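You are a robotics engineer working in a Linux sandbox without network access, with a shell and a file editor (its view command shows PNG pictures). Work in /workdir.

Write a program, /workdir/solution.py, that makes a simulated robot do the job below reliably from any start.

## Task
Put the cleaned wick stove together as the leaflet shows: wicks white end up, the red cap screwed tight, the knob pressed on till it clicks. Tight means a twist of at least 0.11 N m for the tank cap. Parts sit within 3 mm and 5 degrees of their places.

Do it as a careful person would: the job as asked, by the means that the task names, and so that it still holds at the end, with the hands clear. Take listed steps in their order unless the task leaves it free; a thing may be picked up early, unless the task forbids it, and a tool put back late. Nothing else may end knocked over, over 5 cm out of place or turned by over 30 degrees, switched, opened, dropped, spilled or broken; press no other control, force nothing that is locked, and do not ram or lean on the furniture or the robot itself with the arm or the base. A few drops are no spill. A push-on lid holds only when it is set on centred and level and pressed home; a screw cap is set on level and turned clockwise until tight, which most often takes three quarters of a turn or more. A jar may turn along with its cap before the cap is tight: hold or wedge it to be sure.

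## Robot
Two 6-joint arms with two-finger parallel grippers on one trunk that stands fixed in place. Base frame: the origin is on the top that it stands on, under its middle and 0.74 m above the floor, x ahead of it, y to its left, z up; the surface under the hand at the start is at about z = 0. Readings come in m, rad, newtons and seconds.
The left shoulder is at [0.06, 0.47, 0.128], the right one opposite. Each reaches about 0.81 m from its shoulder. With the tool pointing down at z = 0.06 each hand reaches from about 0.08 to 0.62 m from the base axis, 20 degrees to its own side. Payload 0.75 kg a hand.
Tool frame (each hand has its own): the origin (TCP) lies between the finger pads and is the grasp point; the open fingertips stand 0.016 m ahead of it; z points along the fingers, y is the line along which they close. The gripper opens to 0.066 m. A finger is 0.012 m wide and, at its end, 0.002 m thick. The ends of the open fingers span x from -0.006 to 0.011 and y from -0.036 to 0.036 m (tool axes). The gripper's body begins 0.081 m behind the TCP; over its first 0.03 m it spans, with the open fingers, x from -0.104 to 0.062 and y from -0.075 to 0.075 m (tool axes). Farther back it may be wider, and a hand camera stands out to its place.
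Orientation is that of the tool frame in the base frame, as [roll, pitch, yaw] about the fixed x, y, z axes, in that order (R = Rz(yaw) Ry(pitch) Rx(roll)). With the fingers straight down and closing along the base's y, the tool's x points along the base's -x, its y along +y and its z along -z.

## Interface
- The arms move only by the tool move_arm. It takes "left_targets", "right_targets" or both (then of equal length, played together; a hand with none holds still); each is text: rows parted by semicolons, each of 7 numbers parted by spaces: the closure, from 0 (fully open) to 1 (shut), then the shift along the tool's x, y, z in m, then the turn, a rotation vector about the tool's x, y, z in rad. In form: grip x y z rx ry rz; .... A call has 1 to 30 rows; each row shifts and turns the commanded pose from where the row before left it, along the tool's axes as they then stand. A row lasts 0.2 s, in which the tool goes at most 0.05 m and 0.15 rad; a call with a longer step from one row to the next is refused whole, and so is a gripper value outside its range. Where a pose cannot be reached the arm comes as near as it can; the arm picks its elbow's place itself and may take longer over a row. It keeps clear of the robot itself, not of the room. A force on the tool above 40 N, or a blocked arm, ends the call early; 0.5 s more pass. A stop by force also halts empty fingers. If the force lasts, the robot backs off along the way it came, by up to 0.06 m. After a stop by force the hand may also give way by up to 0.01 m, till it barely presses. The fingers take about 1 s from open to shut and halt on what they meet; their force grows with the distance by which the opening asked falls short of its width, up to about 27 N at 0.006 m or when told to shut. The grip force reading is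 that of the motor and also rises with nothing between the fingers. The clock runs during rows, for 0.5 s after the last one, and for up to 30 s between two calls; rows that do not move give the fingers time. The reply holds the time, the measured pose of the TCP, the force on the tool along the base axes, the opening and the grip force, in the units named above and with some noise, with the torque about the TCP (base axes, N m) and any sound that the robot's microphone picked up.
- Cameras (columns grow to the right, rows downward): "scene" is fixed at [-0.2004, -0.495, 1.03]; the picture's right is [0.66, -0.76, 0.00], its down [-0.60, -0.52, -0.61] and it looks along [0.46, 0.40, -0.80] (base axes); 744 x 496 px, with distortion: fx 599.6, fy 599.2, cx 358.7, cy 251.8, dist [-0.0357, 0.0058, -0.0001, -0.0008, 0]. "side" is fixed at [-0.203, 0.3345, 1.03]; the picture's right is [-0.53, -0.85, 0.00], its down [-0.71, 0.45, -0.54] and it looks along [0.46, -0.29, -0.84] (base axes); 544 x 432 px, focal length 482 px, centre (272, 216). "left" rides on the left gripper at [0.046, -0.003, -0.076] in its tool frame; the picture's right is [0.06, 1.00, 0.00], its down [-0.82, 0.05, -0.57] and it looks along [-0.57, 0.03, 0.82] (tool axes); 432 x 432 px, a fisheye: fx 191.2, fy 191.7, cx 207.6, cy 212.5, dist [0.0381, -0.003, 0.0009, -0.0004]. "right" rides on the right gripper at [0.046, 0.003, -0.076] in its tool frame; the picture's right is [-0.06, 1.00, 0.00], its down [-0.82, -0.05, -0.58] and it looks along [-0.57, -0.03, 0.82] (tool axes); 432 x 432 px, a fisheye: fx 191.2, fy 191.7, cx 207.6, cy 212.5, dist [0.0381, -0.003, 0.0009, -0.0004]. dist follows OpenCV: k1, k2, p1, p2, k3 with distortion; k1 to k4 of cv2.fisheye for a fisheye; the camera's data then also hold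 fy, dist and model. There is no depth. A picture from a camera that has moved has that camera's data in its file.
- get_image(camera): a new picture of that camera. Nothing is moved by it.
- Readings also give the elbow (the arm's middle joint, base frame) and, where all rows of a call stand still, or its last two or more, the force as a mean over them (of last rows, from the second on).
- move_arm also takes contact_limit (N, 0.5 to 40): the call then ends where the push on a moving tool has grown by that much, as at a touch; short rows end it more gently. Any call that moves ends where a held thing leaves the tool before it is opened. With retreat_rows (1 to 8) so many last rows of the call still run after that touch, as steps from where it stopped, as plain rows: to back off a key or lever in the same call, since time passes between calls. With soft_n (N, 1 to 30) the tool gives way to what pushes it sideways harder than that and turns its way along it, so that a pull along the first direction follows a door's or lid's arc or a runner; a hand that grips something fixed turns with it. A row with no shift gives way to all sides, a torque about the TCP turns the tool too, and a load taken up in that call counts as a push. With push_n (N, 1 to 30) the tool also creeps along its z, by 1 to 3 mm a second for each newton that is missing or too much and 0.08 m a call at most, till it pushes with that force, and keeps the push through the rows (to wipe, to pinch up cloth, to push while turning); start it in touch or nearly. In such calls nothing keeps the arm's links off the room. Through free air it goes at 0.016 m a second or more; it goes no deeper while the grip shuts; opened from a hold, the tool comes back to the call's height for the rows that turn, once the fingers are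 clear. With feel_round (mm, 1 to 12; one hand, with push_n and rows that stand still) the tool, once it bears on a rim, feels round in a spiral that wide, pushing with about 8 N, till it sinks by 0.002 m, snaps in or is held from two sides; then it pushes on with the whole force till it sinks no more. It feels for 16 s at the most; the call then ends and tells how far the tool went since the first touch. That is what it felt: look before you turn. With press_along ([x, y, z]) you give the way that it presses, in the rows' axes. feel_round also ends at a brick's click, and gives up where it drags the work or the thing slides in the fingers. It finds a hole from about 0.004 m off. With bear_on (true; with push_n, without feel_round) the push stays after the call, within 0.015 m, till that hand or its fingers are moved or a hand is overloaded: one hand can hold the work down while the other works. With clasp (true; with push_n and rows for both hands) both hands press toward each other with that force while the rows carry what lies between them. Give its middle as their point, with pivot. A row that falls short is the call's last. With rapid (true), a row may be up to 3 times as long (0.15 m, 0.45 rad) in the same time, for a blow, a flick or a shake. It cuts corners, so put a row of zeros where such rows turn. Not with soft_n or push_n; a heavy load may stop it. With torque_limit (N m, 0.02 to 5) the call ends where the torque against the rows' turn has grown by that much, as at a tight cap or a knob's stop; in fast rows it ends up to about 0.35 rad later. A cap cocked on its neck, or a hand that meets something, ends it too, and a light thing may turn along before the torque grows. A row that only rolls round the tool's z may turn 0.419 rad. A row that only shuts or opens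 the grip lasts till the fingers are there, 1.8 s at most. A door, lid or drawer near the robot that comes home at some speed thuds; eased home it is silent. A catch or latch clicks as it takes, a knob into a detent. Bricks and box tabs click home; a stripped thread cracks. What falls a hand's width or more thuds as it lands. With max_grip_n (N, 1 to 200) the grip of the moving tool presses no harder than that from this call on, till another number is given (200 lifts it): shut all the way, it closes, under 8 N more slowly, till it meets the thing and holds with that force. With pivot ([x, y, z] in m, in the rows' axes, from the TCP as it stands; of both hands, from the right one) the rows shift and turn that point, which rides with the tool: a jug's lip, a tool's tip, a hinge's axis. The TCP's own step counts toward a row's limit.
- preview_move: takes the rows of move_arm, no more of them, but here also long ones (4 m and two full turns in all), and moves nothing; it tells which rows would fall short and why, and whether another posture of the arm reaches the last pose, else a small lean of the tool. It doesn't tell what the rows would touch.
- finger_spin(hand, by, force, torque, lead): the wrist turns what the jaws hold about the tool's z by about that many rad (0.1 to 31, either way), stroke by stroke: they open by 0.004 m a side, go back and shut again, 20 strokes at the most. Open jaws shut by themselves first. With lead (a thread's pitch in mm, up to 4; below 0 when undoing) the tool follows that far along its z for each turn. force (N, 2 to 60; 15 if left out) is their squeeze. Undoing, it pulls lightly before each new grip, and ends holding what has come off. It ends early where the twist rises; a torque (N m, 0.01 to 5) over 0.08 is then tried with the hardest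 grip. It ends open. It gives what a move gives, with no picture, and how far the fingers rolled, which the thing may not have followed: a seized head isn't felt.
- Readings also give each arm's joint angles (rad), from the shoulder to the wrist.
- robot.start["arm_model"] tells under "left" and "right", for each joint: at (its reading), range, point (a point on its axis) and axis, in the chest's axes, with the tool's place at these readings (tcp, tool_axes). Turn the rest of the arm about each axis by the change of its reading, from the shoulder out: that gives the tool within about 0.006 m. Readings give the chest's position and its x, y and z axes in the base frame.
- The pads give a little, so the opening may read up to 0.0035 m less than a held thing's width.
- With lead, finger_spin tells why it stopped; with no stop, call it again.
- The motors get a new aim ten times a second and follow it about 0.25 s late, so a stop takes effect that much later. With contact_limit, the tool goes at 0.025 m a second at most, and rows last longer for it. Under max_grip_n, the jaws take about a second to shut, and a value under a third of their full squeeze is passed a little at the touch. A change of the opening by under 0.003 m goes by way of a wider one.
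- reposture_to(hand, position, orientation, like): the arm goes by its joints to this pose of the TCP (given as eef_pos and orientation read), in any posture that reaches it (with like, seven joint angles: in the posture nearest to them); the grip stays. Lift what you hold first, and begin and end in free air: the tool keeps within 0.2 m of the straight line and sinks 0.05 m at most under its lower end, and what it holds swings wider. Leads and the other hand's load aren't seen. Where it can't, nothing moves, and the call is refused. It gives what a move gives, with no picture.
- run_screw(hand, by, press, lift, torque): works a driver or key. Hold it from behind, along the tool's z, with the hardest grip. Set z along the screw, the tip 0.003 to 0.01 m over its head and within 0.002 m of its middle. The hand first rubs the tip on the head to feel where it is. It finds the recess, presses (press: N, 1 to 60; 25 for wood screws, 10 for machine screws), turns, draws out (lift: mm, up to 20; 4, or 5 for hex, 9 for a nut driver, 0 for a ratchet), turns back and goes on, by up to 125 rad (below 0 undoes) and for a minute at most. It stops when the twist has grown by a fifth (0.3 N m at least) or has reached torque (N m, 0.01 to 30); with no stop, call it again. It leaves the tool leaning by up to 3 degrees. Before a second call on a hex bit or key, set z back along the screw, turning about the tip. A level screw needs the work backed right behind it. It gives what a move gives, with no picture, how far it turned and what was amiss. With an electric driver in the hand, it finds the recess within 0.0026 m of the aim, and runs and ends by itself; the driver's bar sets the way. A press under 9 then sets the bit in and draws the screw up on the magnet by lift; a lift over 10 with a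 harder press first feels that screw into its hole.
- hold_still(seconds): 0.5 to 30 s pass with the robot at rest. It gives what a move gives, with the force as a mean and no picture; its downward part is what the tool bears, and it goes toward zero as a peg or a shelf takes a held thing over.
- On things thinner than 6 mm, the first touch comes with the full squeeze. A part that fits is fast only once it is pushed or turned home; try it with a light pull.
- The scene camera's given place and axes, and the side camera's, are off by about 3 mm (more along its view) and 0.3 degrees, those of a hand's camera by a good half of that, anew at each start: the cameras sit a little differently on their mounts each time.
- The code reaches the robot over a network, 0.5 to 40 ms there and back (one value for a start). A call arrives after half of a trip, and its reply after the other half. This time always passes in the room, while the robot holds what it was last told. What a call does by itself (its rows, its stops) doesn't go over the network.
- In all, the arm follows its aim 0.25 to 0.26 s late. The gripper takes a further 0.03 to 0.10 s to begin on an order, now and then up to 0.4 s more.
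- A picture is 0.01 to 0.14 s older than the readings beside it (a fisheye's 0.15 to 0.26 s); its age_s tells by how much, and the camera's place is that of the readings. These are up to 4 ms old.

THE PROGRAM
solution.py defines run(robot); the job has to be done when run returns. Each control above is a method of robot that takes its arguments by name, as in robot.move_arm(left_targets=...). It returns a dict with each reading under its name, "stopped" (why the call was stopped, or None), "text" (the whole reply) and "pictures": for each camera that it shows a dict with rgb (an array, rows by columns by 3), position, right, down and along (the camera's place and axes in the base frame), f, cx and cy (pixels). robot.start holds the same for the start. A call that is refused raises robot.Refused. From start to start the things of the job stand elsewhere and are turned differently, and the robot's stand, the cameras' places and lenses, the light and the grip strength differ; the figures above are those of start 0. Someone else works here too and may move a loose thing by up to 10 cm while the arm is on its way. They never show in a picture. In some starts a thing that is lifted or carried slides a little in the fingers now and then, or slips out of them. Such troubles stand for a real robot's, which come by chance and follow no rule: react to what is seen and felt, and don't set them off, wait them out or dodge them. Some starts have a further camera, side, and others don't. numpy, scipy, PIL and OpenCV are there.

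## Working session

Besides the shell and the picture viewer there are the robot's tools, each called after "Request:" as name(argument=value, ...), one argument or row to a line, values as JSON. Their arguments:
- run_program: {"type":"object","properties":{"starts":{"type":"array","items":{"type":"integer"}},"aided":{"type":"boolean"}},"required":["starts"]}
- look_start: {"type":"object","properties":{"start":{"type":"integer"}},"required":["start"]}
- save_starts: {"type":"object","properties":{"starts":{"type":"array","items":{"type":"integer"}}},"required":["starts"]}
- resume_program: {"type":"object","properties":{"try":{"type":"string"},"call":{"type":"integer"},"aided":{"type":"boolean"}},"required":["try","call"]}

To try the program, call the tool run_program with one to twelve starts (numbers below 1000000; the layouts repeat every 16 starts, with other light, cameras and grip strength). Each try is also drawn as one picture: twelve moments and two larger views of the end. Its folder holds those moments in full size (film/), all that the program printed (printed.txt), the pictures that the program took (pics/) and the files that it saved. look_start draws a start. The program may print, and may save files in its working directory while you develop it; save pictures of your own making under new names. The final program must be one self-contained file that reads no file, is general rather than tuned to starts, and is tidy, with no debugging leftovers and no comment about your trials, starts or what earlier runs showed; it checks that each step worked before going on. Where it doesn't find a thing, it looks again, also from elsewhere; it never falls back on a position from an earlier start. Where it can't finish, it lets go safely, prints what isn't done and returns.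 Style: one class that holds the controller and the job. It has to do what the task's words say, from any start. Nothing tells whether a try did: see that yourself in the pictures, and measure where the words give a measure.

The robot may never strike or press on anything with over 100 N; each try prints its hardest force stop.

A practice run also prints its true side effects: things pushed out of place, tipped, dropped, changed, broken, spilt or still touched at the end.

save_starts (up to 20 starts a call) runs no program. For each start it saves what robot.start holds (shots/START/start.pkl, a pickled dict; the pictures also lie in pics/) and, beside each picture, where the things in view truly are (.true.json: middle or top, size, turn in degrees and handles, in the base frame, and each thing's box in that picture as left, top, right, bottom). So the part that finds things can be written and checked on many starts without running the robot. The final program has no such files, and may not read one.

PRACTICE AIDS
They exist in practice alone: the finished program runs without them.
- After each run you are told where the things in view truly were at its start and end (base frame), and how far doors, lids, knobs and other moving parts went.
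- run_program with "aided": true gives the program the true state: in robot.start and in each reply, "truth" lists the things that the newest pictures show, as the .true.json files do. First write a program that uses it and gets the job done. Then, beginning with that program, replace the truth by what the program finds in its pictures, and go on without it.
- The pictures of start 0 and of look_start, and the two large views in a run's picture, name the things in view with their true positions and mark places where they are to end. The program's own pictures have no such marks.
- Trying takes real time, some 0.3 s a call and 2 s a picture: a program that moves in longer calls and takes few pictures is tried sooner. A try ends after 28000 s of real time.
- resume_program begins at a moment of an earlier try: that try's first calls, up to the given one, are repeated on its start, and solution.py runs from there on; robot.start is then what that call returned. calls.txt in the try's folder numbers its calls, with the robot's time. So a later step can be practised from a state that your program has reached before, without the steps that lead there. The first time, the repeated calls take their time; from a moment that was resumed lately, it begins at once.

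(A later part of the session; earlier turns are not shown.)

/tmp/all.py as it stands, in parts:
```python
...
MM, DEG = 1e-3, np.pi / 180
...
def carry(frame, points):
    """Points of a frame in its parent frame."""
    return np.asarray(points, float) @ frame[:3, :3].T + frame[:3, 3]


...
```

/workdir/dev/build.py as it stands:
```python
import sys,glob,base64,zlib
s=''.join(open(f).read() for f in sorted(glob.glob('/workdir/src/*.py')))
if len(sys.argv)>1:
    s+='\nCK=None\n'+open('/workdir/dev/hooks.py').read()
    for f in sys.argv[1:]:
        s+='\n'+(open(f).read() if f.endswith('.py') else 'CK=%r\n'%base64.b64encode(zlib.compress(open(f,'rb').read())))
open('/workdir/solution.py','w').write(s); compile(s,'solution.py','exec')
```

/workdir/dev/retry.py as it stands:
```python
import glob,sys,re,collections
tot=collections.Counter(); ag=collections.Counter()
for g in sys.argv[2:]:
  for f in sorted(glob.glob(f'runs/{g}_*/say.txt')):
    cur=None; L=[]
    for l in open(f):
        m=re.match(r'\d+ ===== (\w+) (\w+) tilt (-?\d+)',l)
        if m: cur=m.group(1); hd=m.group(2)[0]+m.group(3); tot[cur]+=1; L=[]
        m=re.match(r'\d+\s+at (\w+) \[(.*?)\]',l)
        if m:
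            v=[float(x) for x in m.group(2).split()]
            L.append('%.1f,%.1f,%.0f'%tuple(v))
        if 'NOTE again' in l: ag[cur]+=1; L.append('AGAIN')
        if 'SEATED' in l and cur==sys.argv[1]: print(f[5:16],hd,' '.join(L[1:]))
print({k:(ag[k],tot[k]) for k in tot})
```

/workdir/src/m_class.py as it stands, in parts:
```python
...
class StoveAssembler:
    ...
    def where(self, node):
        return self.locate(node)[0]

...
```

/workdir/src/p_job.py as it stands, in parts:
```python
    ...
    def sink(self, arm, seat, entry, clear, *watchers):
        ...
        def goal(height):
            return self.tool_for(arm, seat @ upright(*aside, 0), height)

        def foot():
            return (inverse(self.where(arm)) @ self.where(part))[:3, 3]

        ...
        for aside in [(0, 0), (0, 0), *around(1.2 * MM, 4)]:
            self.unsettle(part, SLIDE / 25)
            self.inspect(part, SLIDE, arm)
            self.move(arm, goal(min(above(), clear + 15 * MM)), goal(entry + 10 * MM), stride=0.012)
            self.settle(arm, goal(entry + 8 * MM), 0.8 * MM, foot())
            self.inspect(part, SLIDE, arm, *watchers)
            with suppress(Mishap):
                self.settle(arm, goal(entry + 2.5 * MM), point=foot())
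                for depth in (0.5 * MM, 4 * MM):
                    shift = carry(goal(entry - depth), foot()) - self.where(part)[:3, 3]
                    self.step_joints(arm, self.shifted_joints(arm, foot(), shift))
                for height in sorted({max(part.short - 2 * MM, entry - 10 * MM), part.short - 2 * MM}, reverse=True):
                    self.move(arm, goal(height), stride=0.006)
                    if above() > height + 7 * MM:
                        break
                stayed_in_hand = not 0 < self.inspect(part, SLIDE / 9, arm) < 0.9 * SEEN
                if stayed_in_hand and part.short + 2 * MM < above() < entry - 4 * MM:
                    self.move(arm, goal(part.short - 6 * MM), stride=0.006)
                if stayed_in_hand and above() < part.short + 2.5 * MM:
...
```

```bash
cd /workdir && python3 dev/retry.py wick 018 020 022 | grep AGAIN | cut -c1-260; python3 dev/retry.py wick 022 | awk '{print $3}' | python3 -c "
import sys,numpy as np
v=np.array([[float(x) for x in l.split(',')] for l in sys.stdin if l.count(',')==2]); print(v.mean(0),v.std(0)); print(np.round(v[np.argsort(-v[:,2])[:14]],1).tolist())"; for p in knob cap ring stand; do python3 dev/retry.py $p 022 | head -12 | cut -c5-120; done
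```

```text
018_start38 l20 1.4,-2.7,37 1.1,-2.7,37 AGAIN 0.9,-2.1,54 0.1,-2.5,28 -0.4,-3.6,10 -0.6,-2.1,10 -0.5,-2.6,5 -0.1,-0.1,-0
018_start39 l25 -0.4,0.7,37 AGAIN 0.7,2.1,52 0.3,-0.3,32 -0.1,-0.6,-0 2.1,3.1,-0 0.2,-0.1,-0
020_start54 l30 0.0,-1.6,32 0.9,-2.4,10 -0.2,-0.5,10 1.0,-2.5,8 AGAIN 1.3,-2.4,54 0.9,-0.4,37 0.7,-0.8,37 AGAIN -0.5,0.1,53 0.5,-0.9,32 1.6,-2.1,9 -0.2,0.1,8 1.5,-2.2,6 0.5,-0.3,0
020_start61 l35 0.4,-2.0,37 0.7,-2.3,37 AGAIN 0.8,-2.8,54 0.3,-1.1,28 1.3,-1.8,5 -1.1,0.4,4 0.1,-0.3,0
020_start63 l35 0.7,-2.7,45 AGAIN -0.9,-1.9,51 0.7,-1.6,34 1.3,-1.5,4 1.4,-1.5,3 0.2,-0.4,0
022_start74 l35 0.6,-0.9,37 0.7,-1.1,37 AGAIN 0.1,0.1,52 0.8,-0.4,32 0.7,-1.2,8 0.8,-1.5,8 0.8,-1.7,-0 -0.1,-0.1,-0
022_start76 l25 0.3,-1.7,37 0.4,-1.2,37 AGAIN 0.3,-0.1,57 -0.1,-1.3,28 1.0,-2.4,8 1.0,-2.4,8 0.9,-2.2,1 -0.3,0.3,-0
022_start81 l20 -0.5,-0.3,38 AGAIN -0.1,-1.2,56 1.0,-1.4,33 1.2,-1.9,3 -0.3,0.1,2 0.0,0.2,-0
[ 0.22916667 -0.58333333 30.63541667] [0.52039982 0.66531112 2.00062382]
[[-0.5, -0.3, 38.0], [0.9, -1.4, 37.0], [0.6, -0.9, 37.0], [0.3, -1.7, 37.0], [0.1, -0.5, 35.0], [0.7, -1.0, 34.0], [0.5, -1.3, 33.0], [1.0, -0.6, 33.0], [0.5, -1.2, 33.0], [0.4, -0.7, 33.0], [1.7, -2.6, 33.0], [0.7, -1.1, 33.0], [0.5, -1.6, 32.0], [0.8, -0.4, 32.0]]
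start65 l0 0.1,-1.1,2 0.2,-1.0,-0 0.4,-1.3,-0 0.3,-0.2,0
start66 l0 0.2,-1.2,5 0.6,-1.3,-0 0.5,-1.6,-1 0.3,-0.3,0
start67 l0 0.3,0.3,4 0.2,-0.1,-0 0.3,-0.5,-1 0.3,-0.3,0
start70 l0 0.3,-0.6,3 -0.1,-0.9,1 -0.1,-1.1,1 0.0,-0.4,0
start72 l0 0.3,0.2,4 0.2,-0.1,-0 0.3,-0.2,-1 0.7,-0.1,0
start73 l0 -0.2,-0.7,3 0.4,-0.6,-1 0.4,-0.7,-1 0.4,-0.1,0
start74 l0 0.5,-0.3,4 0.3,-0.5,0 0.4,-0.7,0 0.5,-0.4,1
start76 l0 0.3,-1.1,6 0.3,-1.0,0 0.3,-1.4,0 0.3,-0.4,1
start77 l0 -0.0,-0.1,3 0.1,-0.2,3 0.2,-0.3,2 0.6,0.5,1 0.2,-0.2,1
start79 l0 0.3,-1.0,4 0.3,-1.7,1 0.3,-1.5,-0 0.3,-0.4,0
start81 l0 0.4,-1.3,4 0.3,-1.1,-1 0.4,-0.8,-2 0.2,-0.4,0
start93 l0 -0.3,-1.4,2 0.3,-1.3,2 0.4,-1.6,2 0.0,-0.3,1
start65 l20 -0.2,0.3,0 0.1,0.1,-0 0.1,0.0,0
start66 l20 0.5,-0.0,-0 0.1,0.5,-0 0.2,-0.1,0
start67 l20 0.3,-0.2,-0 0.0,0.5,0 0.1,0.1,0
start70 l20 0.5,-0.2,-0 0.3,-0.2,-0 -0.1,-0.1,0
start72 l20 0.6,-0.1,-1 0.3,-0.1,-0 0.3,-0.2,0
start73 l20 0.2,-1.0,-0 0.4,-0.6,-0 0.4,-0.2,0
start74 l20 0.2,-0.3,0 0.1,-0.3,-0 -0.0,-0.1,0
start76 l20 0.2,0.0,-1 0.4,-0.1,-0 0.1,0.1,0
start77 l20 0.7,-0.5,-1 0.6,-0.6,-1 -0.2,-0.0,0
start79 l20 0.3,-0.2,0 0.3,-0.2,-0 0.2,-0.1,0
start81 l20 0.1,-0.3,0 0.3,-0.1,-0 0.2,-0.2,0
start93 l20 0.7,-1.2,-0 0.5,-0.7,-1 0.4,-0.1,0
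start65 r0 0.8,0.6,1 1.0,1.0,0 1.3,0.9,3 1.8,1.1,2 0.7,1.0,0
start66 r0 1.1,0.7,1 1.1,1.0,0 0.9,0.9,2 1.2,1.0,1 0.9,1.0,0
start67 r0 0.8,0.9,2 0.6,1.1,0 1.2,1.3,-1 0.7,1.1,0
start70 r0 -0.2,0.3,2 -0.1,0.5,0 0.4,0.5,2 0.3,0.6,0
start72 r0 0.1,1.1,2 0.7,1.3,0 0.6,1.1,2 0.5,1.1,0
start73 r0 -0.3,-0.2,0 0.1,0.2,0 0.5,0.5,1 0.5,0.6,0
start74 r0 0.9,0.9,2 1.0,1.0,2 0.9,1.0,3 0.6,0.9,2 0.6,0.5,0
start76 r0 0.4,-0.0,1 0.8,0.8,0 0.7,0.5,2 0.7,0.5,0
start77 r0 1.0,0.5,4 1.1,0.9,-0 0.9,0.8,2 1.1,1.1,0
start79 r0 0.1,0.5,2 0.4,0.7,0 0.4,0.8,1 0.3,1.4,0
start81 r0 0.9,0.6,1 0.7,0.9,0 1.0,1.4,-0 0.5,1.2,0
start93 r0 0.2,0.8,1 1.3,1.2,-0 0.7,1.0,0 0.8,1.2,1
start65 l30 -0.5,0.6,7 -0.5,-0.0,-1 -0.6,-0.1,-0 -0.6,-0.1,-0
start66 l30 -0.2,-0.0,6 -0.3,-0.2,1 -0.6,-0.3,1 -0.3,0.1,-0
start67 l30 -0.3,0.2,6 -0.3,0.5,1 -0.4,0.6,1 -0.1,0.4,-0
start70 l25 0.3,-0.2,6 0.6,0.4,0 -0.5,0.4,-0 -0.3,0.6,-0
start72 l25 0.3,-0.8,6 0.5,-0.8,1 0.6,0.4,-0 0.3,-0.1,-0
start73 l30 -1.0,0.2,5 -0.5,0.2,1 -0.4,0.6,0 -0.5,0.4,-0
start74 l25 0.6,-0.5,7 0.5,-0.7,2 0.6,-0.3,2 0.4,-0.4,-0
start76 l30 -0.4,-0.4,2 -0.7,-0.3,-1 -0.7,-0.2,-0 -0.6,-0.2,-0
start77 l25 0.8,0.1,5 1.0,0.7,1 0.7,0.7,0 0.2,0.5,-0
start79 l25 0.1,1.0,9 -0.0,0.6,1 -0.0,0.6,1 -0.1,0.7,-0
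start81 l25 0.1,-0.0,5 0.3,0.2,1 -0.2,0.3,1 -0.0,0.3,-0
start93 l30 -0.5,0.6,5 -0.8,0.6,0 -1.0,0.7,0 -0.9,0.4,-0
```

```bash
cd /workdir && cat dev/ed.py && python3 - <<'E'
p='src/p_job.py'; s=open(p).read()
a="""                for depth in (0.5 * MM, 4 * MM):
                    shift = carry(goal(entry - depth), foot()) - self.where(part)[:3, 3]
"""
b="""                for height in np.arange(entry - 0.5 * MM, max(entry - 8 * MM, 0), -3.5 * MM):
                    shift = carry(goal(height), foot()) - self.where(part)[:3, 3]
"""
assert a in s; open(p,'w').write(s.replace(a,b))
E
cat src/c_vision.py src/e_find.py src/o_survey.py
```

```text
def sub(p,*pairs):
    p='/workdir/'+p.replace('/workdir/',''); s=open(p).read()
    for a,b in zip(pairs[::2],pairs[1::2]):
        assert a in s,(p,a); s=s.replace(a,b)
    open(p,'w').write(s)
def cut(p,a,b,new):
    p='/workdir/'+p.replace('/workdir/',''); s=open(p).read(); i=s.index(a); j=s.index(b,i) if b else len(s); open(p,'w').write(s[:i]+new+s[j:])

# ---------------------------------------------------------------- pictures

def make_view(picture):
    """A picture with its lens, the camera's pose, its grain, and the mask of what is clear to see."""
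    u, _, v = np.linalg.svd(np.array([picture[k] for k in ("right", "down", "along")], float).T)
    rgb = np.asarray(picture["rgb"], np.float32)
    view = SimpleNamespace(
        pose=pose(picture["position"], u @ v),
        focal=np.array([picture["f"], picture.get("fy", picture["f"])]),
        centre=np.array([picture["cx"], picture["cy"]]),
        dist=np.array(picture.get("dist", np.zeros(5)), float),
        fisheye=picture.get("model") == "fisheye",
        rgb=cv2.GaussianBlur(rgb, (0, 0), 0.55),
        clear=np.zeros(rgb.shape[:2], np.uint8))
    view.clear[3:-3, 3:-3] = 1
    middle = view.rgb[40:200, 80:-80]
    view.grain = np.percentile(length(middle[:, 1:] - middle[:, :-1]), 35)
    if view.fisheye:
        rows, columns = np.indices(view.clear.shape)
        view.clear[np.hypot(columns - view.centre[0], rows - view.centre[1]) > 1.12 * view.focal[0]] = 0
    return view


def project(view, points):
    """The pixels of points in the base frame."""
    x, y, z = np.moveaxis(carry(inverse(view.pose), points), -1, 0)
    if view.fisheye:
        radius = np.maximum(np.hypot(x, y), 1e-9)
        angle = np.minimum(np.arctan2(radius, z), 1.7)
        scale = angle * np.polyval([*view.dist[3::-1], 1], angle ** 2) / radius
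        flat = x * scale, y * scale
    else:
        k1, k2, p1, p2, k3 = view.dist
        x, y = np.clip([x / np.maximum(z, 1e-3), y / np.maximum(z, 1e-3)], -1.2, 1.2)
        r2 = x * x + y * y
        scale = np.polyval([k3, k2, k1, 1], r2)
        flat = (x * scale + 2 * p1 * x * y + p2 * (r2 + 2 * x * x),
                y * scale + 2 * p2 * x * y + p1 * (r2 + 2 * y * y))
    return np.stack(flat, -1) * view.focal + view.centre


def sample(image, pixels, mode=cv2.INTER_LINEAR):
    """The image's values at an array of pixels."""
    grid = np.asarray(pixels, np.float32)
    if grid.size == 0:
        return np.zeros(grid.shape[:-1] + image.shape[2:], image.dtype)
    values = cv2.remap(image, grid.reshape(-1, grid.shape[-2], 2), None, mode)
    return values.reshape(grid.shape[:-1] + image.shape[2:])


def in_sight(view, pixels):
    return sample(view.clear, pixels, cv2.INTER_NEAREST) > 0


def outline(shape, eye, focal):
    """Points on a shape's edges as seen from `eye`, a few pixels apart, with their tangents."""
    lines = list(shape.lines)
    for x, y, foot, top, radius, _ in shape.walls:
        towards = eye[:2] - (x, y)
        if length(towards) > 1.05 * radius and top - foot > 5 * MM:
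            for side in (-1, 1):
                dx, dy = polar(radius, np.arctan2(towards[1], towards[0]) + side * np.arccos(radius / length(towards)))
                lines.append(np.array([(x + dx, y + dy, foot), (x + dx, y + dy, top)]))
    points, tangents = [], []
    for x, y, z, radius, fillet in shape.rings:
        count = int(np.clip(2 * np.pi * radius * focal / length(eye - (x, y, z)) / 2.5, 8, 140))
        outward = np.c_[(*polar(1, np.arange(count) * 2 * np.pi / count), np.zeros(count))]
        ring, tangent = (x, y, z) + radius * outward, outward[:, [1, 0, 2]] * (-1, 1, 1)
        if fillet:
            # A rounded rim shows only where the line of sight grazes it.
            normal = unit(np.cross(tangent, ring - eye))
            normal *= np.sign(normal[:, 2:] * fillet)
            grazed = (normal * outward).sum(1) > 0
            ring, tangent = (ring + abs(fillet) * (normal - outward) - fillet * UP)[grazed], tangent[grazed]
        points.append(ring)
        tangents.append(tangent)
    for start, end in lines:
        count = int(np.clip(focal * length(unit(start - eye) - unit(end - eye)) / 2.5, 1, 40))
        points.append(start + np.outer((np.arange(count) + 0.5) / count, end - start))
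        tangents.append(np.tile(unit(end - start), (count, 1)))
    return np.vstack(points), np.vstack(tangents)


def hidden(points, eye, shape, frame, margin):
    """Which points lie behind the shape's round bodies, each grown by `margin`."""
    back = inverse(frame)
    start = carry(back, points)[:, None]
    way = carry(back, eye) - start
    x, y, foot, top, radius, bore = shape.bodies.T
    dx, dy, rise = start[..., 0] - x, start[..., 1] - y, way[..., 2] + 1e-9
    ends = np.array([foot - margin - start[..., 2], top + margin - start[..., 2]]) / rise
    speed = way[..., 0] ** 2 + way[..., 1] ** 2 + 1e-12
    nearest = -(dx * way[..., 0] + dy * way[..., 1]) / speed
    miss = dx * dx + dy * dy - nearest ** 2 * speed
    outer = np.sqrt(np.maximum((radius + margin) ** 2 - miss, 0) / speed)
    inner = np.sqrt(np.maximum(np.where(bore > 0, bore - margin, 0) ** 2 - miss, 0) / speed)
    enter = np.maximum(np.maximum(ends.min(0), nearest - outer), 0)
    leave = np.minimum(np.minimum(ends.max(0), nearest + outer), 1)
    return ((enter < leave) & ((enter < nearest - inner) | (leave > nearest + inner))).any(1)


def visible(view, points, shape, frame, others):
    """Which points of a shape are hidden neither by itself, nor by the others, nor by a hand."""
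    eye = view.pose[:3, 3]
    seen = in_sight(view, project(view, points)) & ~hidden(points, eye, shape, frame, -0.15 * MM)
    seen &= (points[:, 2] > shape.sunk) | (lean_of(frame) > 20 * DEG)
    for other, other_frame in others:
        seen &= ~hidden(points, eye, other, other_frame, 0.6 * MM)
    return seen


def edge_probes(view, shape, frame, others, reach):
    """Searches across the shape's expected outline for edges, `reach` pixels to either side."""
    points, tangents = outline(shape, carry(inverse(frame), view.pose[:3, 3]), view.focal[0])
    points, tangents = carry(frame, points), tangents @ frame[:3, :3].T
    seen = visible(view, points, shape, frame, others)
    if seen.sum() < 12:
        return None
    points, tangents = points[seen], tangents[seen]
    pixels = project(view, points)
    flow = (project(view, points[:, None] + 1e-5 * np.eye(3)) - pixels[:, None]) / 1e-5
    along = unit(np.einsum("nk,nkp->np", tangents, flow))
    normal = along[:, ::-1] * (1, -1)
    shift = np.einsum("nkp,np->nk", flow, normal)
    steps = np.arange(-reach - 1, reach + 1.1, 0.5)
    grid = pixels[:, None] + steps[:, None] * normal[:, None]
    colours = sum(sample(view.rgb, grid + k * along[:, None], cv2.INTER_CUBIC) for k in (-1, 0, 1)) / 3
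    slope = length(colours[:, 2:] - colours[:, :-2])
    before, here, after = slope[:, :-2], slope[:, 1:-1], slope[:, 2:]
    peak = (here > before) & (here >= after) & in_sight(view, grid[:, 2:-2])
    contrast = np.maximum(here - 1.5 - 1.5 * view.grain, 0)
    return SimpleNamespace(
        pixels=pixels,
        slopes=np.c_[shift, np.cross(points - frame[:3, 3], shift)],
        offsets=steps[2:-2] + peak * 0.25 * (after - before) / np.maximum(2 * here - before - after, 1e-6),
        strength=peak * contrast / (contrast + 4))


def best_twist(probes, covariance, reach):
    """The twist within the given spread that lays most of the outline on edges."""
    random = np.random.default_rng(0)
    root = np.linalg.cholesky(covariance)
    slopes = (probes.slopes @ root).astype(np.float32)
    gains, axes = np.linalg.eigh(slopes.T @ slopes / len(slopes))
    gains = np.sqrt(np.maximum(gains, 1e-9))
    thin = slice(None, None, len(slopes) // 400 + 1)
    slopes, strength = slopes[thin], np.pad(probes.strength[thin], ((0, 0), (8, 8)))
    rows = np.arange(len(slopes))
    guesses = np.vstack([np.zeros(6), 1.2 * random.standard_normal((1500, 6))])
    for width, keep in ((1.6, 40), (1.1, 20), (0.8, 8), (0.6, 1)):
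        bell = np.exp(-0.5 * (np.arange(-7, 8) / 2 / width) ** 2)
        field = np.max([weight * np.roll(strength, k - 7, 1) for k, weight in enumerate(bell)], 0)
        cells = np.clip(2 * (guesses @ slopes.T + reach) + 8.5, 0, field.shape[1] - 1).astype(int)
        score = field[rows, cells].mean(1) - 0.002 * (guesses ** 2).sum(1)
        best = guesses[np.argsort(-score)[:keep]]
        scatter = random.standard_normal((800, 6)) * np.minimum(0.4 * width / gains, 0.6) @ axes.T
        guesses = np.vstack([best, np.repeat(best, 800 // keep, 0) + scatter])
    return root @ best[0]


def fit_shape(views, shape, guess, covariance, others=(), start=None):
    """Fits a shape's outline to some views at once. Gives its pose, what the views alone tell of it
    (information) and the share of the outline that lies on edges (support); None if it is hidden."""
    def probed(frame, reach):
        found = [vars(one) for one in (edge_probes(view, shape, frame, others, reach) for view in views) if one]
        if not found:
            return None
        return SimpleNamespace(**{key: np.concatenate([one[key] for one in found]) for key in found[0]})

    probes = probed(guess, 1)
    if probes is None:
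        return None
    if start is None:
        play = np.sqrt(np.einsum("ni,ij,nj->n", probes.slopes, covariance, probes.slopes))
        reach = int(np.clip(3 * np.percentile(play, 90) + 2, 4, 40))
        start = nudged(guess, best_twist(probed(guess, reach), covariance, reach))
    frame, prior = start, np.linalg.inv(covariance)
    for width in (1.2, 0.8, 0.7):
        probes = probed(frame, 4)
        if probes is None:
            return None
        rows, step, strayed = np.arange(len(probes.slopes)), np.zeros(6), twist_between(guess, frame)
        for _ in range(6):
            gaps = probes.offsets - (probes.slopes @ step)[:, None]
            pull = probes.strength * np.exp(-0.5 * (gaps / width) ** 2)
            chosen = pull.argmax(1)
            weight = pull[rows, chosen]
            weighted = probes.slopes.T * weight / (0.5 + weight.sum() / 100)
            information = weighted @ probes.slopes
            step = np.linalg.solve(information + prior, weighted @ probes.offsets[rows, chosen] - prior @ strayed)
        frame = nudged(frame, step)
    return SimpleNamespace(pose=frame, information=information, support=weight.mean())


def blot(view, points):
    """Masks what a convex body before the camera hides."""
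    if (points.mean(0) - view.pose[:3, 3]) @ view.pose[:3, 2] < 0:
        return
    hull = cv2.convexHull(np.round(project(view, points)).astype(np.int32))
    cv2.fillConvexPoly(view.clear, hull, 0)
    cv2.polylines(view.clear, [hull], True, 0, 3)


# ---------------------------------------------------------------- finding things

# A grid over the table, on which the views are compared.
CELL = 1.5 * MM
TABLE = np.stack(np.meshgrid(np.arange(-0.09, 0.6, CELL), np.arange(-0.63, 0.6, CELL)), -1)


def tinted(colours, tint):
    """Which colours lie within a tint's limits of hue, saturation and brightness."""
    hsv = cv2.cvtColor(np.float32(colours).reshape(-1, colours.shape[-2], 3) / 255, cv2.COLOR_RGB2HSV)
    hsv[..., 0] = (hsv[..., 0] + 90) % 360 - 90
    return ((hsv >= tint[::2]) & (hsv <= tint[1::2])).all(-1).reshape(colours.shape[:-1])


def has_tint(view, thing, frame):
    if not thing.tint:
        return True
    pixels = project(view, carry(frame, [(*at, thing.face) for at in around(thing.patch, 16)]))
    return tinted(sample(view.rgb, pixels), thing.tint).sum() > 0.4 * in_sight(view, pixels).sum()


def laid_flat(view, height):
    """A view on the table's grid at a height: its colours, its edges (complex, with their direction doubled),
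    which cells it shows, and how finely."""
    coarse = cv2.resize(TABLE, None, fx=0.25, fy=0.25)
    pixels = project(view, np.dstack([coarse, np.full(coarse.shape[:2], height)]))
    pixels = cv2.resize(pixels, None, fx=4, fy=4)[:len(TABLE), :TABLE.shape[1]]
    colours, seen = sample(view.rgb, pixels), np.float32(in_sight(view, pixels))
    dy, dx = np.gradient(colours, axis=(0, 1))
    squares = np.square(dx + 1j * dy)
    (ux, vx), (uy, vy) = np.moveaxis(np.gradient(pixels, axis=(0, 1)), -1, 1)
    return SimpleNamespace(colours=colours, seen=seen, detail=np.minimum(abs(ux * vy - uy * vx), 1),
                           edges=seen * squares.sum(-1) / (abs(squares).sum(-1) + 10 + view.grain ** 2))


def agreement(edges, pattern):
    return cv2.filter2D(edges.real, -1, pattern.real) + cv2.filter2D(edges.imag, -1, pattern.imag)


def rim_votes(view, thing, floor):
    """For each cell of the table, how well a view shows the thing's round top there, and if it could."""
    flat, half = laid_flat(view, thing.face + floor), int(thing.size / 2 / CELL) + 3
    y, x = CELL * np.mgrid[-half:half + 1, -half:half + 1]
    rim, patch = (np.exp(-np.square((np.hypot(x, y) - at) / CELL)) for at in (thing.rim, thing.patch))
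    rim, patch = rim / rim.sum(), patch / patch.sum()
    votes = agreement(flat.edges, rim * np.exp(2j * np.arctan2(y, x)))
    if thing.tint:
        votes *= 0.2 + 0.8 * cv2.filter2D(np.float32(tinted(flat.colours, thing.tint)), -1, patch)
    return flat.detail * [cv2.dilate(np.maximum(votes, 0), np.ones((5, 5))), cv2.filter2D(flat.seen, -1, rim)]


def tray_rims(views, tank):
    """Round bodies along the rims of the two trays that stand beside the tank."""
    flats = [laid_flat(view, TRAY[2]) for view in views]
    edges = sum(flat.edges * flat.detail for flat in flats) / (sum(flat.seen * flat.detail for flat in flats) + 0.6)
    edges = np.complex64(ndimage.gaussian_filter(edges, 1)[::2, ::2])
    along, sides = np.linspace(-1, 1, 61), np.array([[1], [1j], [-1], [-1j]])
    square, normals = (sides * (1 + 1j * along)).ravel(), np.repeat(sides, len(along))
    rim = square.real * TRAY[0] + 1j * square.imag * TRAY[1]
    turns, votes = np.exp(1j * np.arange(0, np.pi, 1.5 * DEG)), []
    for turn in turns:
        pattern, cells = np.zeros((161, 161), complex), np.round(rim * turn / (2 * CELL)) + 80 + 80j
        pattern[cells.imag.astype(int), cells.real.astype(int)] = np.square(normals * turn) / len(rim)
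        votes.append(agreement(edges, pattern))
    spots, rims = TABLE[::2, ::2] @ (1, 1j), []
    votes = np.array(votes) * (abs(spots - complex(*tank[:2, 3])) > 1.5 * TRAY[1])
    for _ in range(2):
        turn, *cell = np.unravel_index(votes.argmax(), votes.shape)
        if votes.max() > 0.15:
            rims += [(at.real, at.imag, 0, TRAY[2], 3.5 * MM, 0) for at in spots[tuple(cell)] + rim * turns[turn]]
        votes *= abs(spots - spots[tuple(cell)]) > 2 * TRAY[1]
    return np.reshape(rims, (-1, 6))


def rack_under(wicks):
    """Round bodies that fill the rack in which wicks with these poses stand."""
    if len(wicks) < 2:
        return np.zeros((0, 6))
    spots = np.array(wicks)[:, :2, 3]
    axes = np.linalg.svd(spots - spots.mean(0))[2]
    grid = (RACK[:2] - 4 * MM) * np.mgrid[-1:1:41j, -1:1:4j].reshape(2, -1).T
    return np.array([(*at, 0, RACK[2], 5 * MM, 0) for at in spots.mean(0) + grid @ axes])


def likely_spots(views, thing, count, floor=FLOOR):
    """The spots of the table where the views agree best on the thing's top."""
    votes, chances = sum(rim_votes(view, thing, floor) for view in views)
    score = cv2.GaussianBlur(votes / (chances + 0.6), (0, 0), 1)
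    peaks = (score == ndimage.maximum_filter(score, 15)) & (score > 0.02)
    peaks &= (TABLE @ BOUNDS[1:, :2].T + BOUNDS[1:, 3] > 0.4 * thing.size).all(-1)
    order = np.argsort(-score[peaks])[:count]
    return list(zip(TABLE[peaks][order], score[peaks][order]))


def confirm(views, thing, guess, doubt, others=()):
    """Fits a guess to the views that show it largest. Gives the mean pose and how well they support it."""
    def size_in(view):
        probes = edge_probes(view, thing.shape, guess, others, 1)
        return 0 if probes is None else len(probes.pixels)

    fits = []
    for view in sorted(views, key=size_in)[:-5:-1]:
        fit = fit_shape([view], thing.shape, guess, doubt, others)
        if fit:
            fits.append((fit.support * (1 if has_tint(view, thing, fit.pose) else 0.6), twist_between(guess, fit.pose)))
    if not fits:
        return guess, 0
    supports, twists = map(np.array, zip(*sorted(fits, key=lambda fit: -fit[0])[:3]))
    return nudged(guess, np.average(twists, 0, supports ** 4 + 1e-9)), supports.mean()


def best_turn(views, thing, frame, doubt, others=()):
    """The frame turned about the vertical so that the thing's outline fits the views best."""
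    if not thing.turns:
        return frame
    guesses = [frame @ upright(0, 0, 0, yaw) for yaw in np.arange(0, 2 * np.pi / thing.turns, 12 * DEG)]
    return max((confirm(views, thing, guess, doubt, others) for guess in guesses), key=lambda found: found[1])[0]

    # ------------------------------------------------------------ finding the things

    def park(self, arm):
        """Draws a hand back to its own side, if the way is free."""
        heading = 0.4 * bearing(arm.shoulder, (0.4, 0))
        goal = pose((*(arm.shoulder[:2] + polar(0.27, heading)), 0.27), pointing(heading, 0.2))
        if length(twist_between(self.where(arm), goal)) > 0.05:
            with suppress(Mishap):
                self.travel(arm, goal, right_of_way=False)

    def view_of(self, arm, target, turn=0.0, distance=0.32, tilts=(-8, 5, 20, 35), ahead=0.0):
        """A hand's picture of a target, taken from the side `turn` or as near to that as there is room."""
        yaws = bearing(arm.shoulder, target) + turn + DEG * np.array([0, 25, -25, 50, -50])
        goal, strain = self.viewpoint(arm, target, (distance, distance + 0.06), yaws, DEG * np.array(tilts), ahead)
        if strain < 0.5:
            with suppress(Mishap):
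                self.travel(arm, goal)
        return self.look(arm)

    def fixed_views(self):
        names = [name for name in self.robot.start["pictures"] if name not in SHOULDERS]
        return [make_view(self.robot.get_image(camera=name)["pictures"][name]) for name in names]

    def tank_in(self, view):
        """Where a view shows the tank, with what is mounted on it; None if it does not."""
        tank, doubt = self.tank, spread(8 * MM, 8 * MM, 2 * DEG, 4 * DEG)
        for spot, _ in likely_spots([view], tank, 3):
            guess = upright(*spot, 0, yaw_of(self.where(tank)))
            mounted = [(part.shape, guess @ part.pivot @ part.frame) for part in self.things if part.parent is tank]
            frame, support = confirm([view], tank, best_turn([view], tank, guess, doubt, mounted), doubt, mounted)
            if support > SEEN:
                return frame
        return None

    def find_tank(self, arm):
        """Searches a hand's pictures for the tank, wherever it was thought to be."""
        arm.knows_tank = False
        for x, y, turn in ((0.33, 0, 0), (0.33, 0, 0.7), (0.3, -0.2, -0.5), (0.3, 0.2, 0.5), (0.2, 0, -0.7)):
            with self.wary(TANK_HEIGHT):
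                self.park(self.other(arm))
                view = self.view_of(arm, (x, y, 0.08), turn, 0.33, (12, 25, 32, 40), 12 * DEG)
            frame = self.tank_in(view)
            if frame is None:
                continue
            if length(twist_between(self.where(self.tank), frame) * (1, 1, 0, 0, 0, 0.25)) > 0.045:
                self.attach(self.tank, None, upright(*frame[:2, 3], 0, yaw_of(frame)), 100 * MOVED)
            arm.knows_tank = self.observe(view, self.tank, 0.85 * SEEN, frame)
            if arm.knows_tank:
                return
        raise Mishap("the tank was not found")

    def calibrate(self, arm):
        """Learns an arm's errors from views of the tank in several postures. Gives the views."""
        self.find_tank(arm)
        views = []
        for turn in DEG * np.array([50, -50, 25, -25, 0]):
            view = self.view_of(arm, carry(self.where(self.tank), 0.08 * UP), turn, 0.3, (12, 25, 32, 40), 12 * DEG)
            views += [view] * view.shows_tank
            if len(views) == 2:
                return views
        raise Mishap(f"the {arm.name} camera does not make out the tank")

    def sweep_table(self, arm, turn=0.0):
        self.park(self.other(arm))
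        return [self.view_of(arm, (x, y * np.sign(arm.shoulder[1]), 0), turn)
                for x, y in ((0.12, 0.13), (0.2, 0.3), (0.33, 0.22), (0.38, 0.42), (0.25, 0.42))]

    def loose(self, name):
        return [thing for thing in self.things if thing.name == name and thing.parent is None]

    def missing(self, name):
        return len(PARTS[name]["seats"]) - sum(thing.name == name for thing in self.things)

    def forget(self, thing):
        self.things = [other for other in self.things if other is not thing]

    def find_parts(self, views, name, leaning=False):
        """Adds the parts of this name that the views show on the table and that are not yet known."""
        part, wanted, found = SimpleNamespace(**PARTS[name]), self.missing(name), []
        doubt = spread(3 * MM, 1 * MM, 0, 4 * DEG * bool(part.turns)) + leaning * LEANING
        taken = [(row[:2], row[4]) for row in FIXTURES if row[4] < SHOULDER_PLATE]
        taken += [(self.where(thing)[:2, 3], thing.size / 2) for thing in self.things if thing.name != "stand"]
        for spot, votes in likely_spots(views, part, wanted + 4, FLOOR + leaning * TRAY[2] / 2) if wanted else ():
            if sum(merit > votes + 0.75 for merit, _ in found) >= wanted:
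                break
            if all(length(spot - at) > 0.8 * (radius + part.size / 2) for at, radius in taken):
                guess = best_turn(views, part, upright(*spot, FLOOR + leaning * TRAY[2] / 2), doubt, self.scenery())
                frame, support = confirm(views, part, guess, doubt, self.scenery())
                if support > SEEN and (support + votes > 0.8 or leaning and support > 0.52):
                    found.append((support + votes, frame))
        for _, frame in sorted(found, key=lambda one: -one[0])[:wanted]:
            self.things.append(self.new_node(None, frame, 2 * doubt, name=name, **PARTS[name]))

    def survey(self):
        """Calibrates both arms and finds the parts, the trays and the rack."""
        self.calibrate(self.right)
        views = self.calibrate(self.left) + self.sweep_table(self.left) + self.sweep_table(self.right)
        rims = tray_rims(views, self.where(self.tank))
        for turn in (1.1, -1.1, None):
            for name in sorted(PARTS, key=lambda name: -PARTS[name]["size"]):
                self.find_parts(views, name)
            if turn is None or not any(map(self.missing, PARTS)):
                break
            views = self.fixed_views() + [view for arm in self.arms for view in self.sweep_table(arm, turn)]
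        self.fixtures = np.vstack([FIXTURES, rims, rack_under([self.where(wick) for wick in self.loose("wick")])])

    def search(self, arm, name, spot):
        """Looks for a lost part: first round the spot where it was, then all over the table."""
        wanted = self.missing(name)
        self.park(self.other(arm))
        views = [self.view_of(arm, (*spot[:2], 0), turn) for turn in (0, 1, -1)]
        for turn in (0.3, -1.1, None):
            self.find_parts(views, name)
            if self.missing(name) == wanted and PARTS[name]["size"] > 0.05:
                self.find_parts(views, name, leaning=True)
            if turn is None or self.missing(name) < wanted:
                break
            views = self.sweep_table(arm, turn) + self.sweep_table(self.other(arm), turn)
```

```bash
cd /workdir && python3 dev/build.py && awk 'length>120' solution.py | wc -l && python3 -m pyflakes solution.py 2>&1 | head; ls v | head -60
```

```text
0
python3.13: No module named pyflakes
a.png
b.png
scenes0.png
scenes1.png
scenes2.png
scenes3.png
top.png
```

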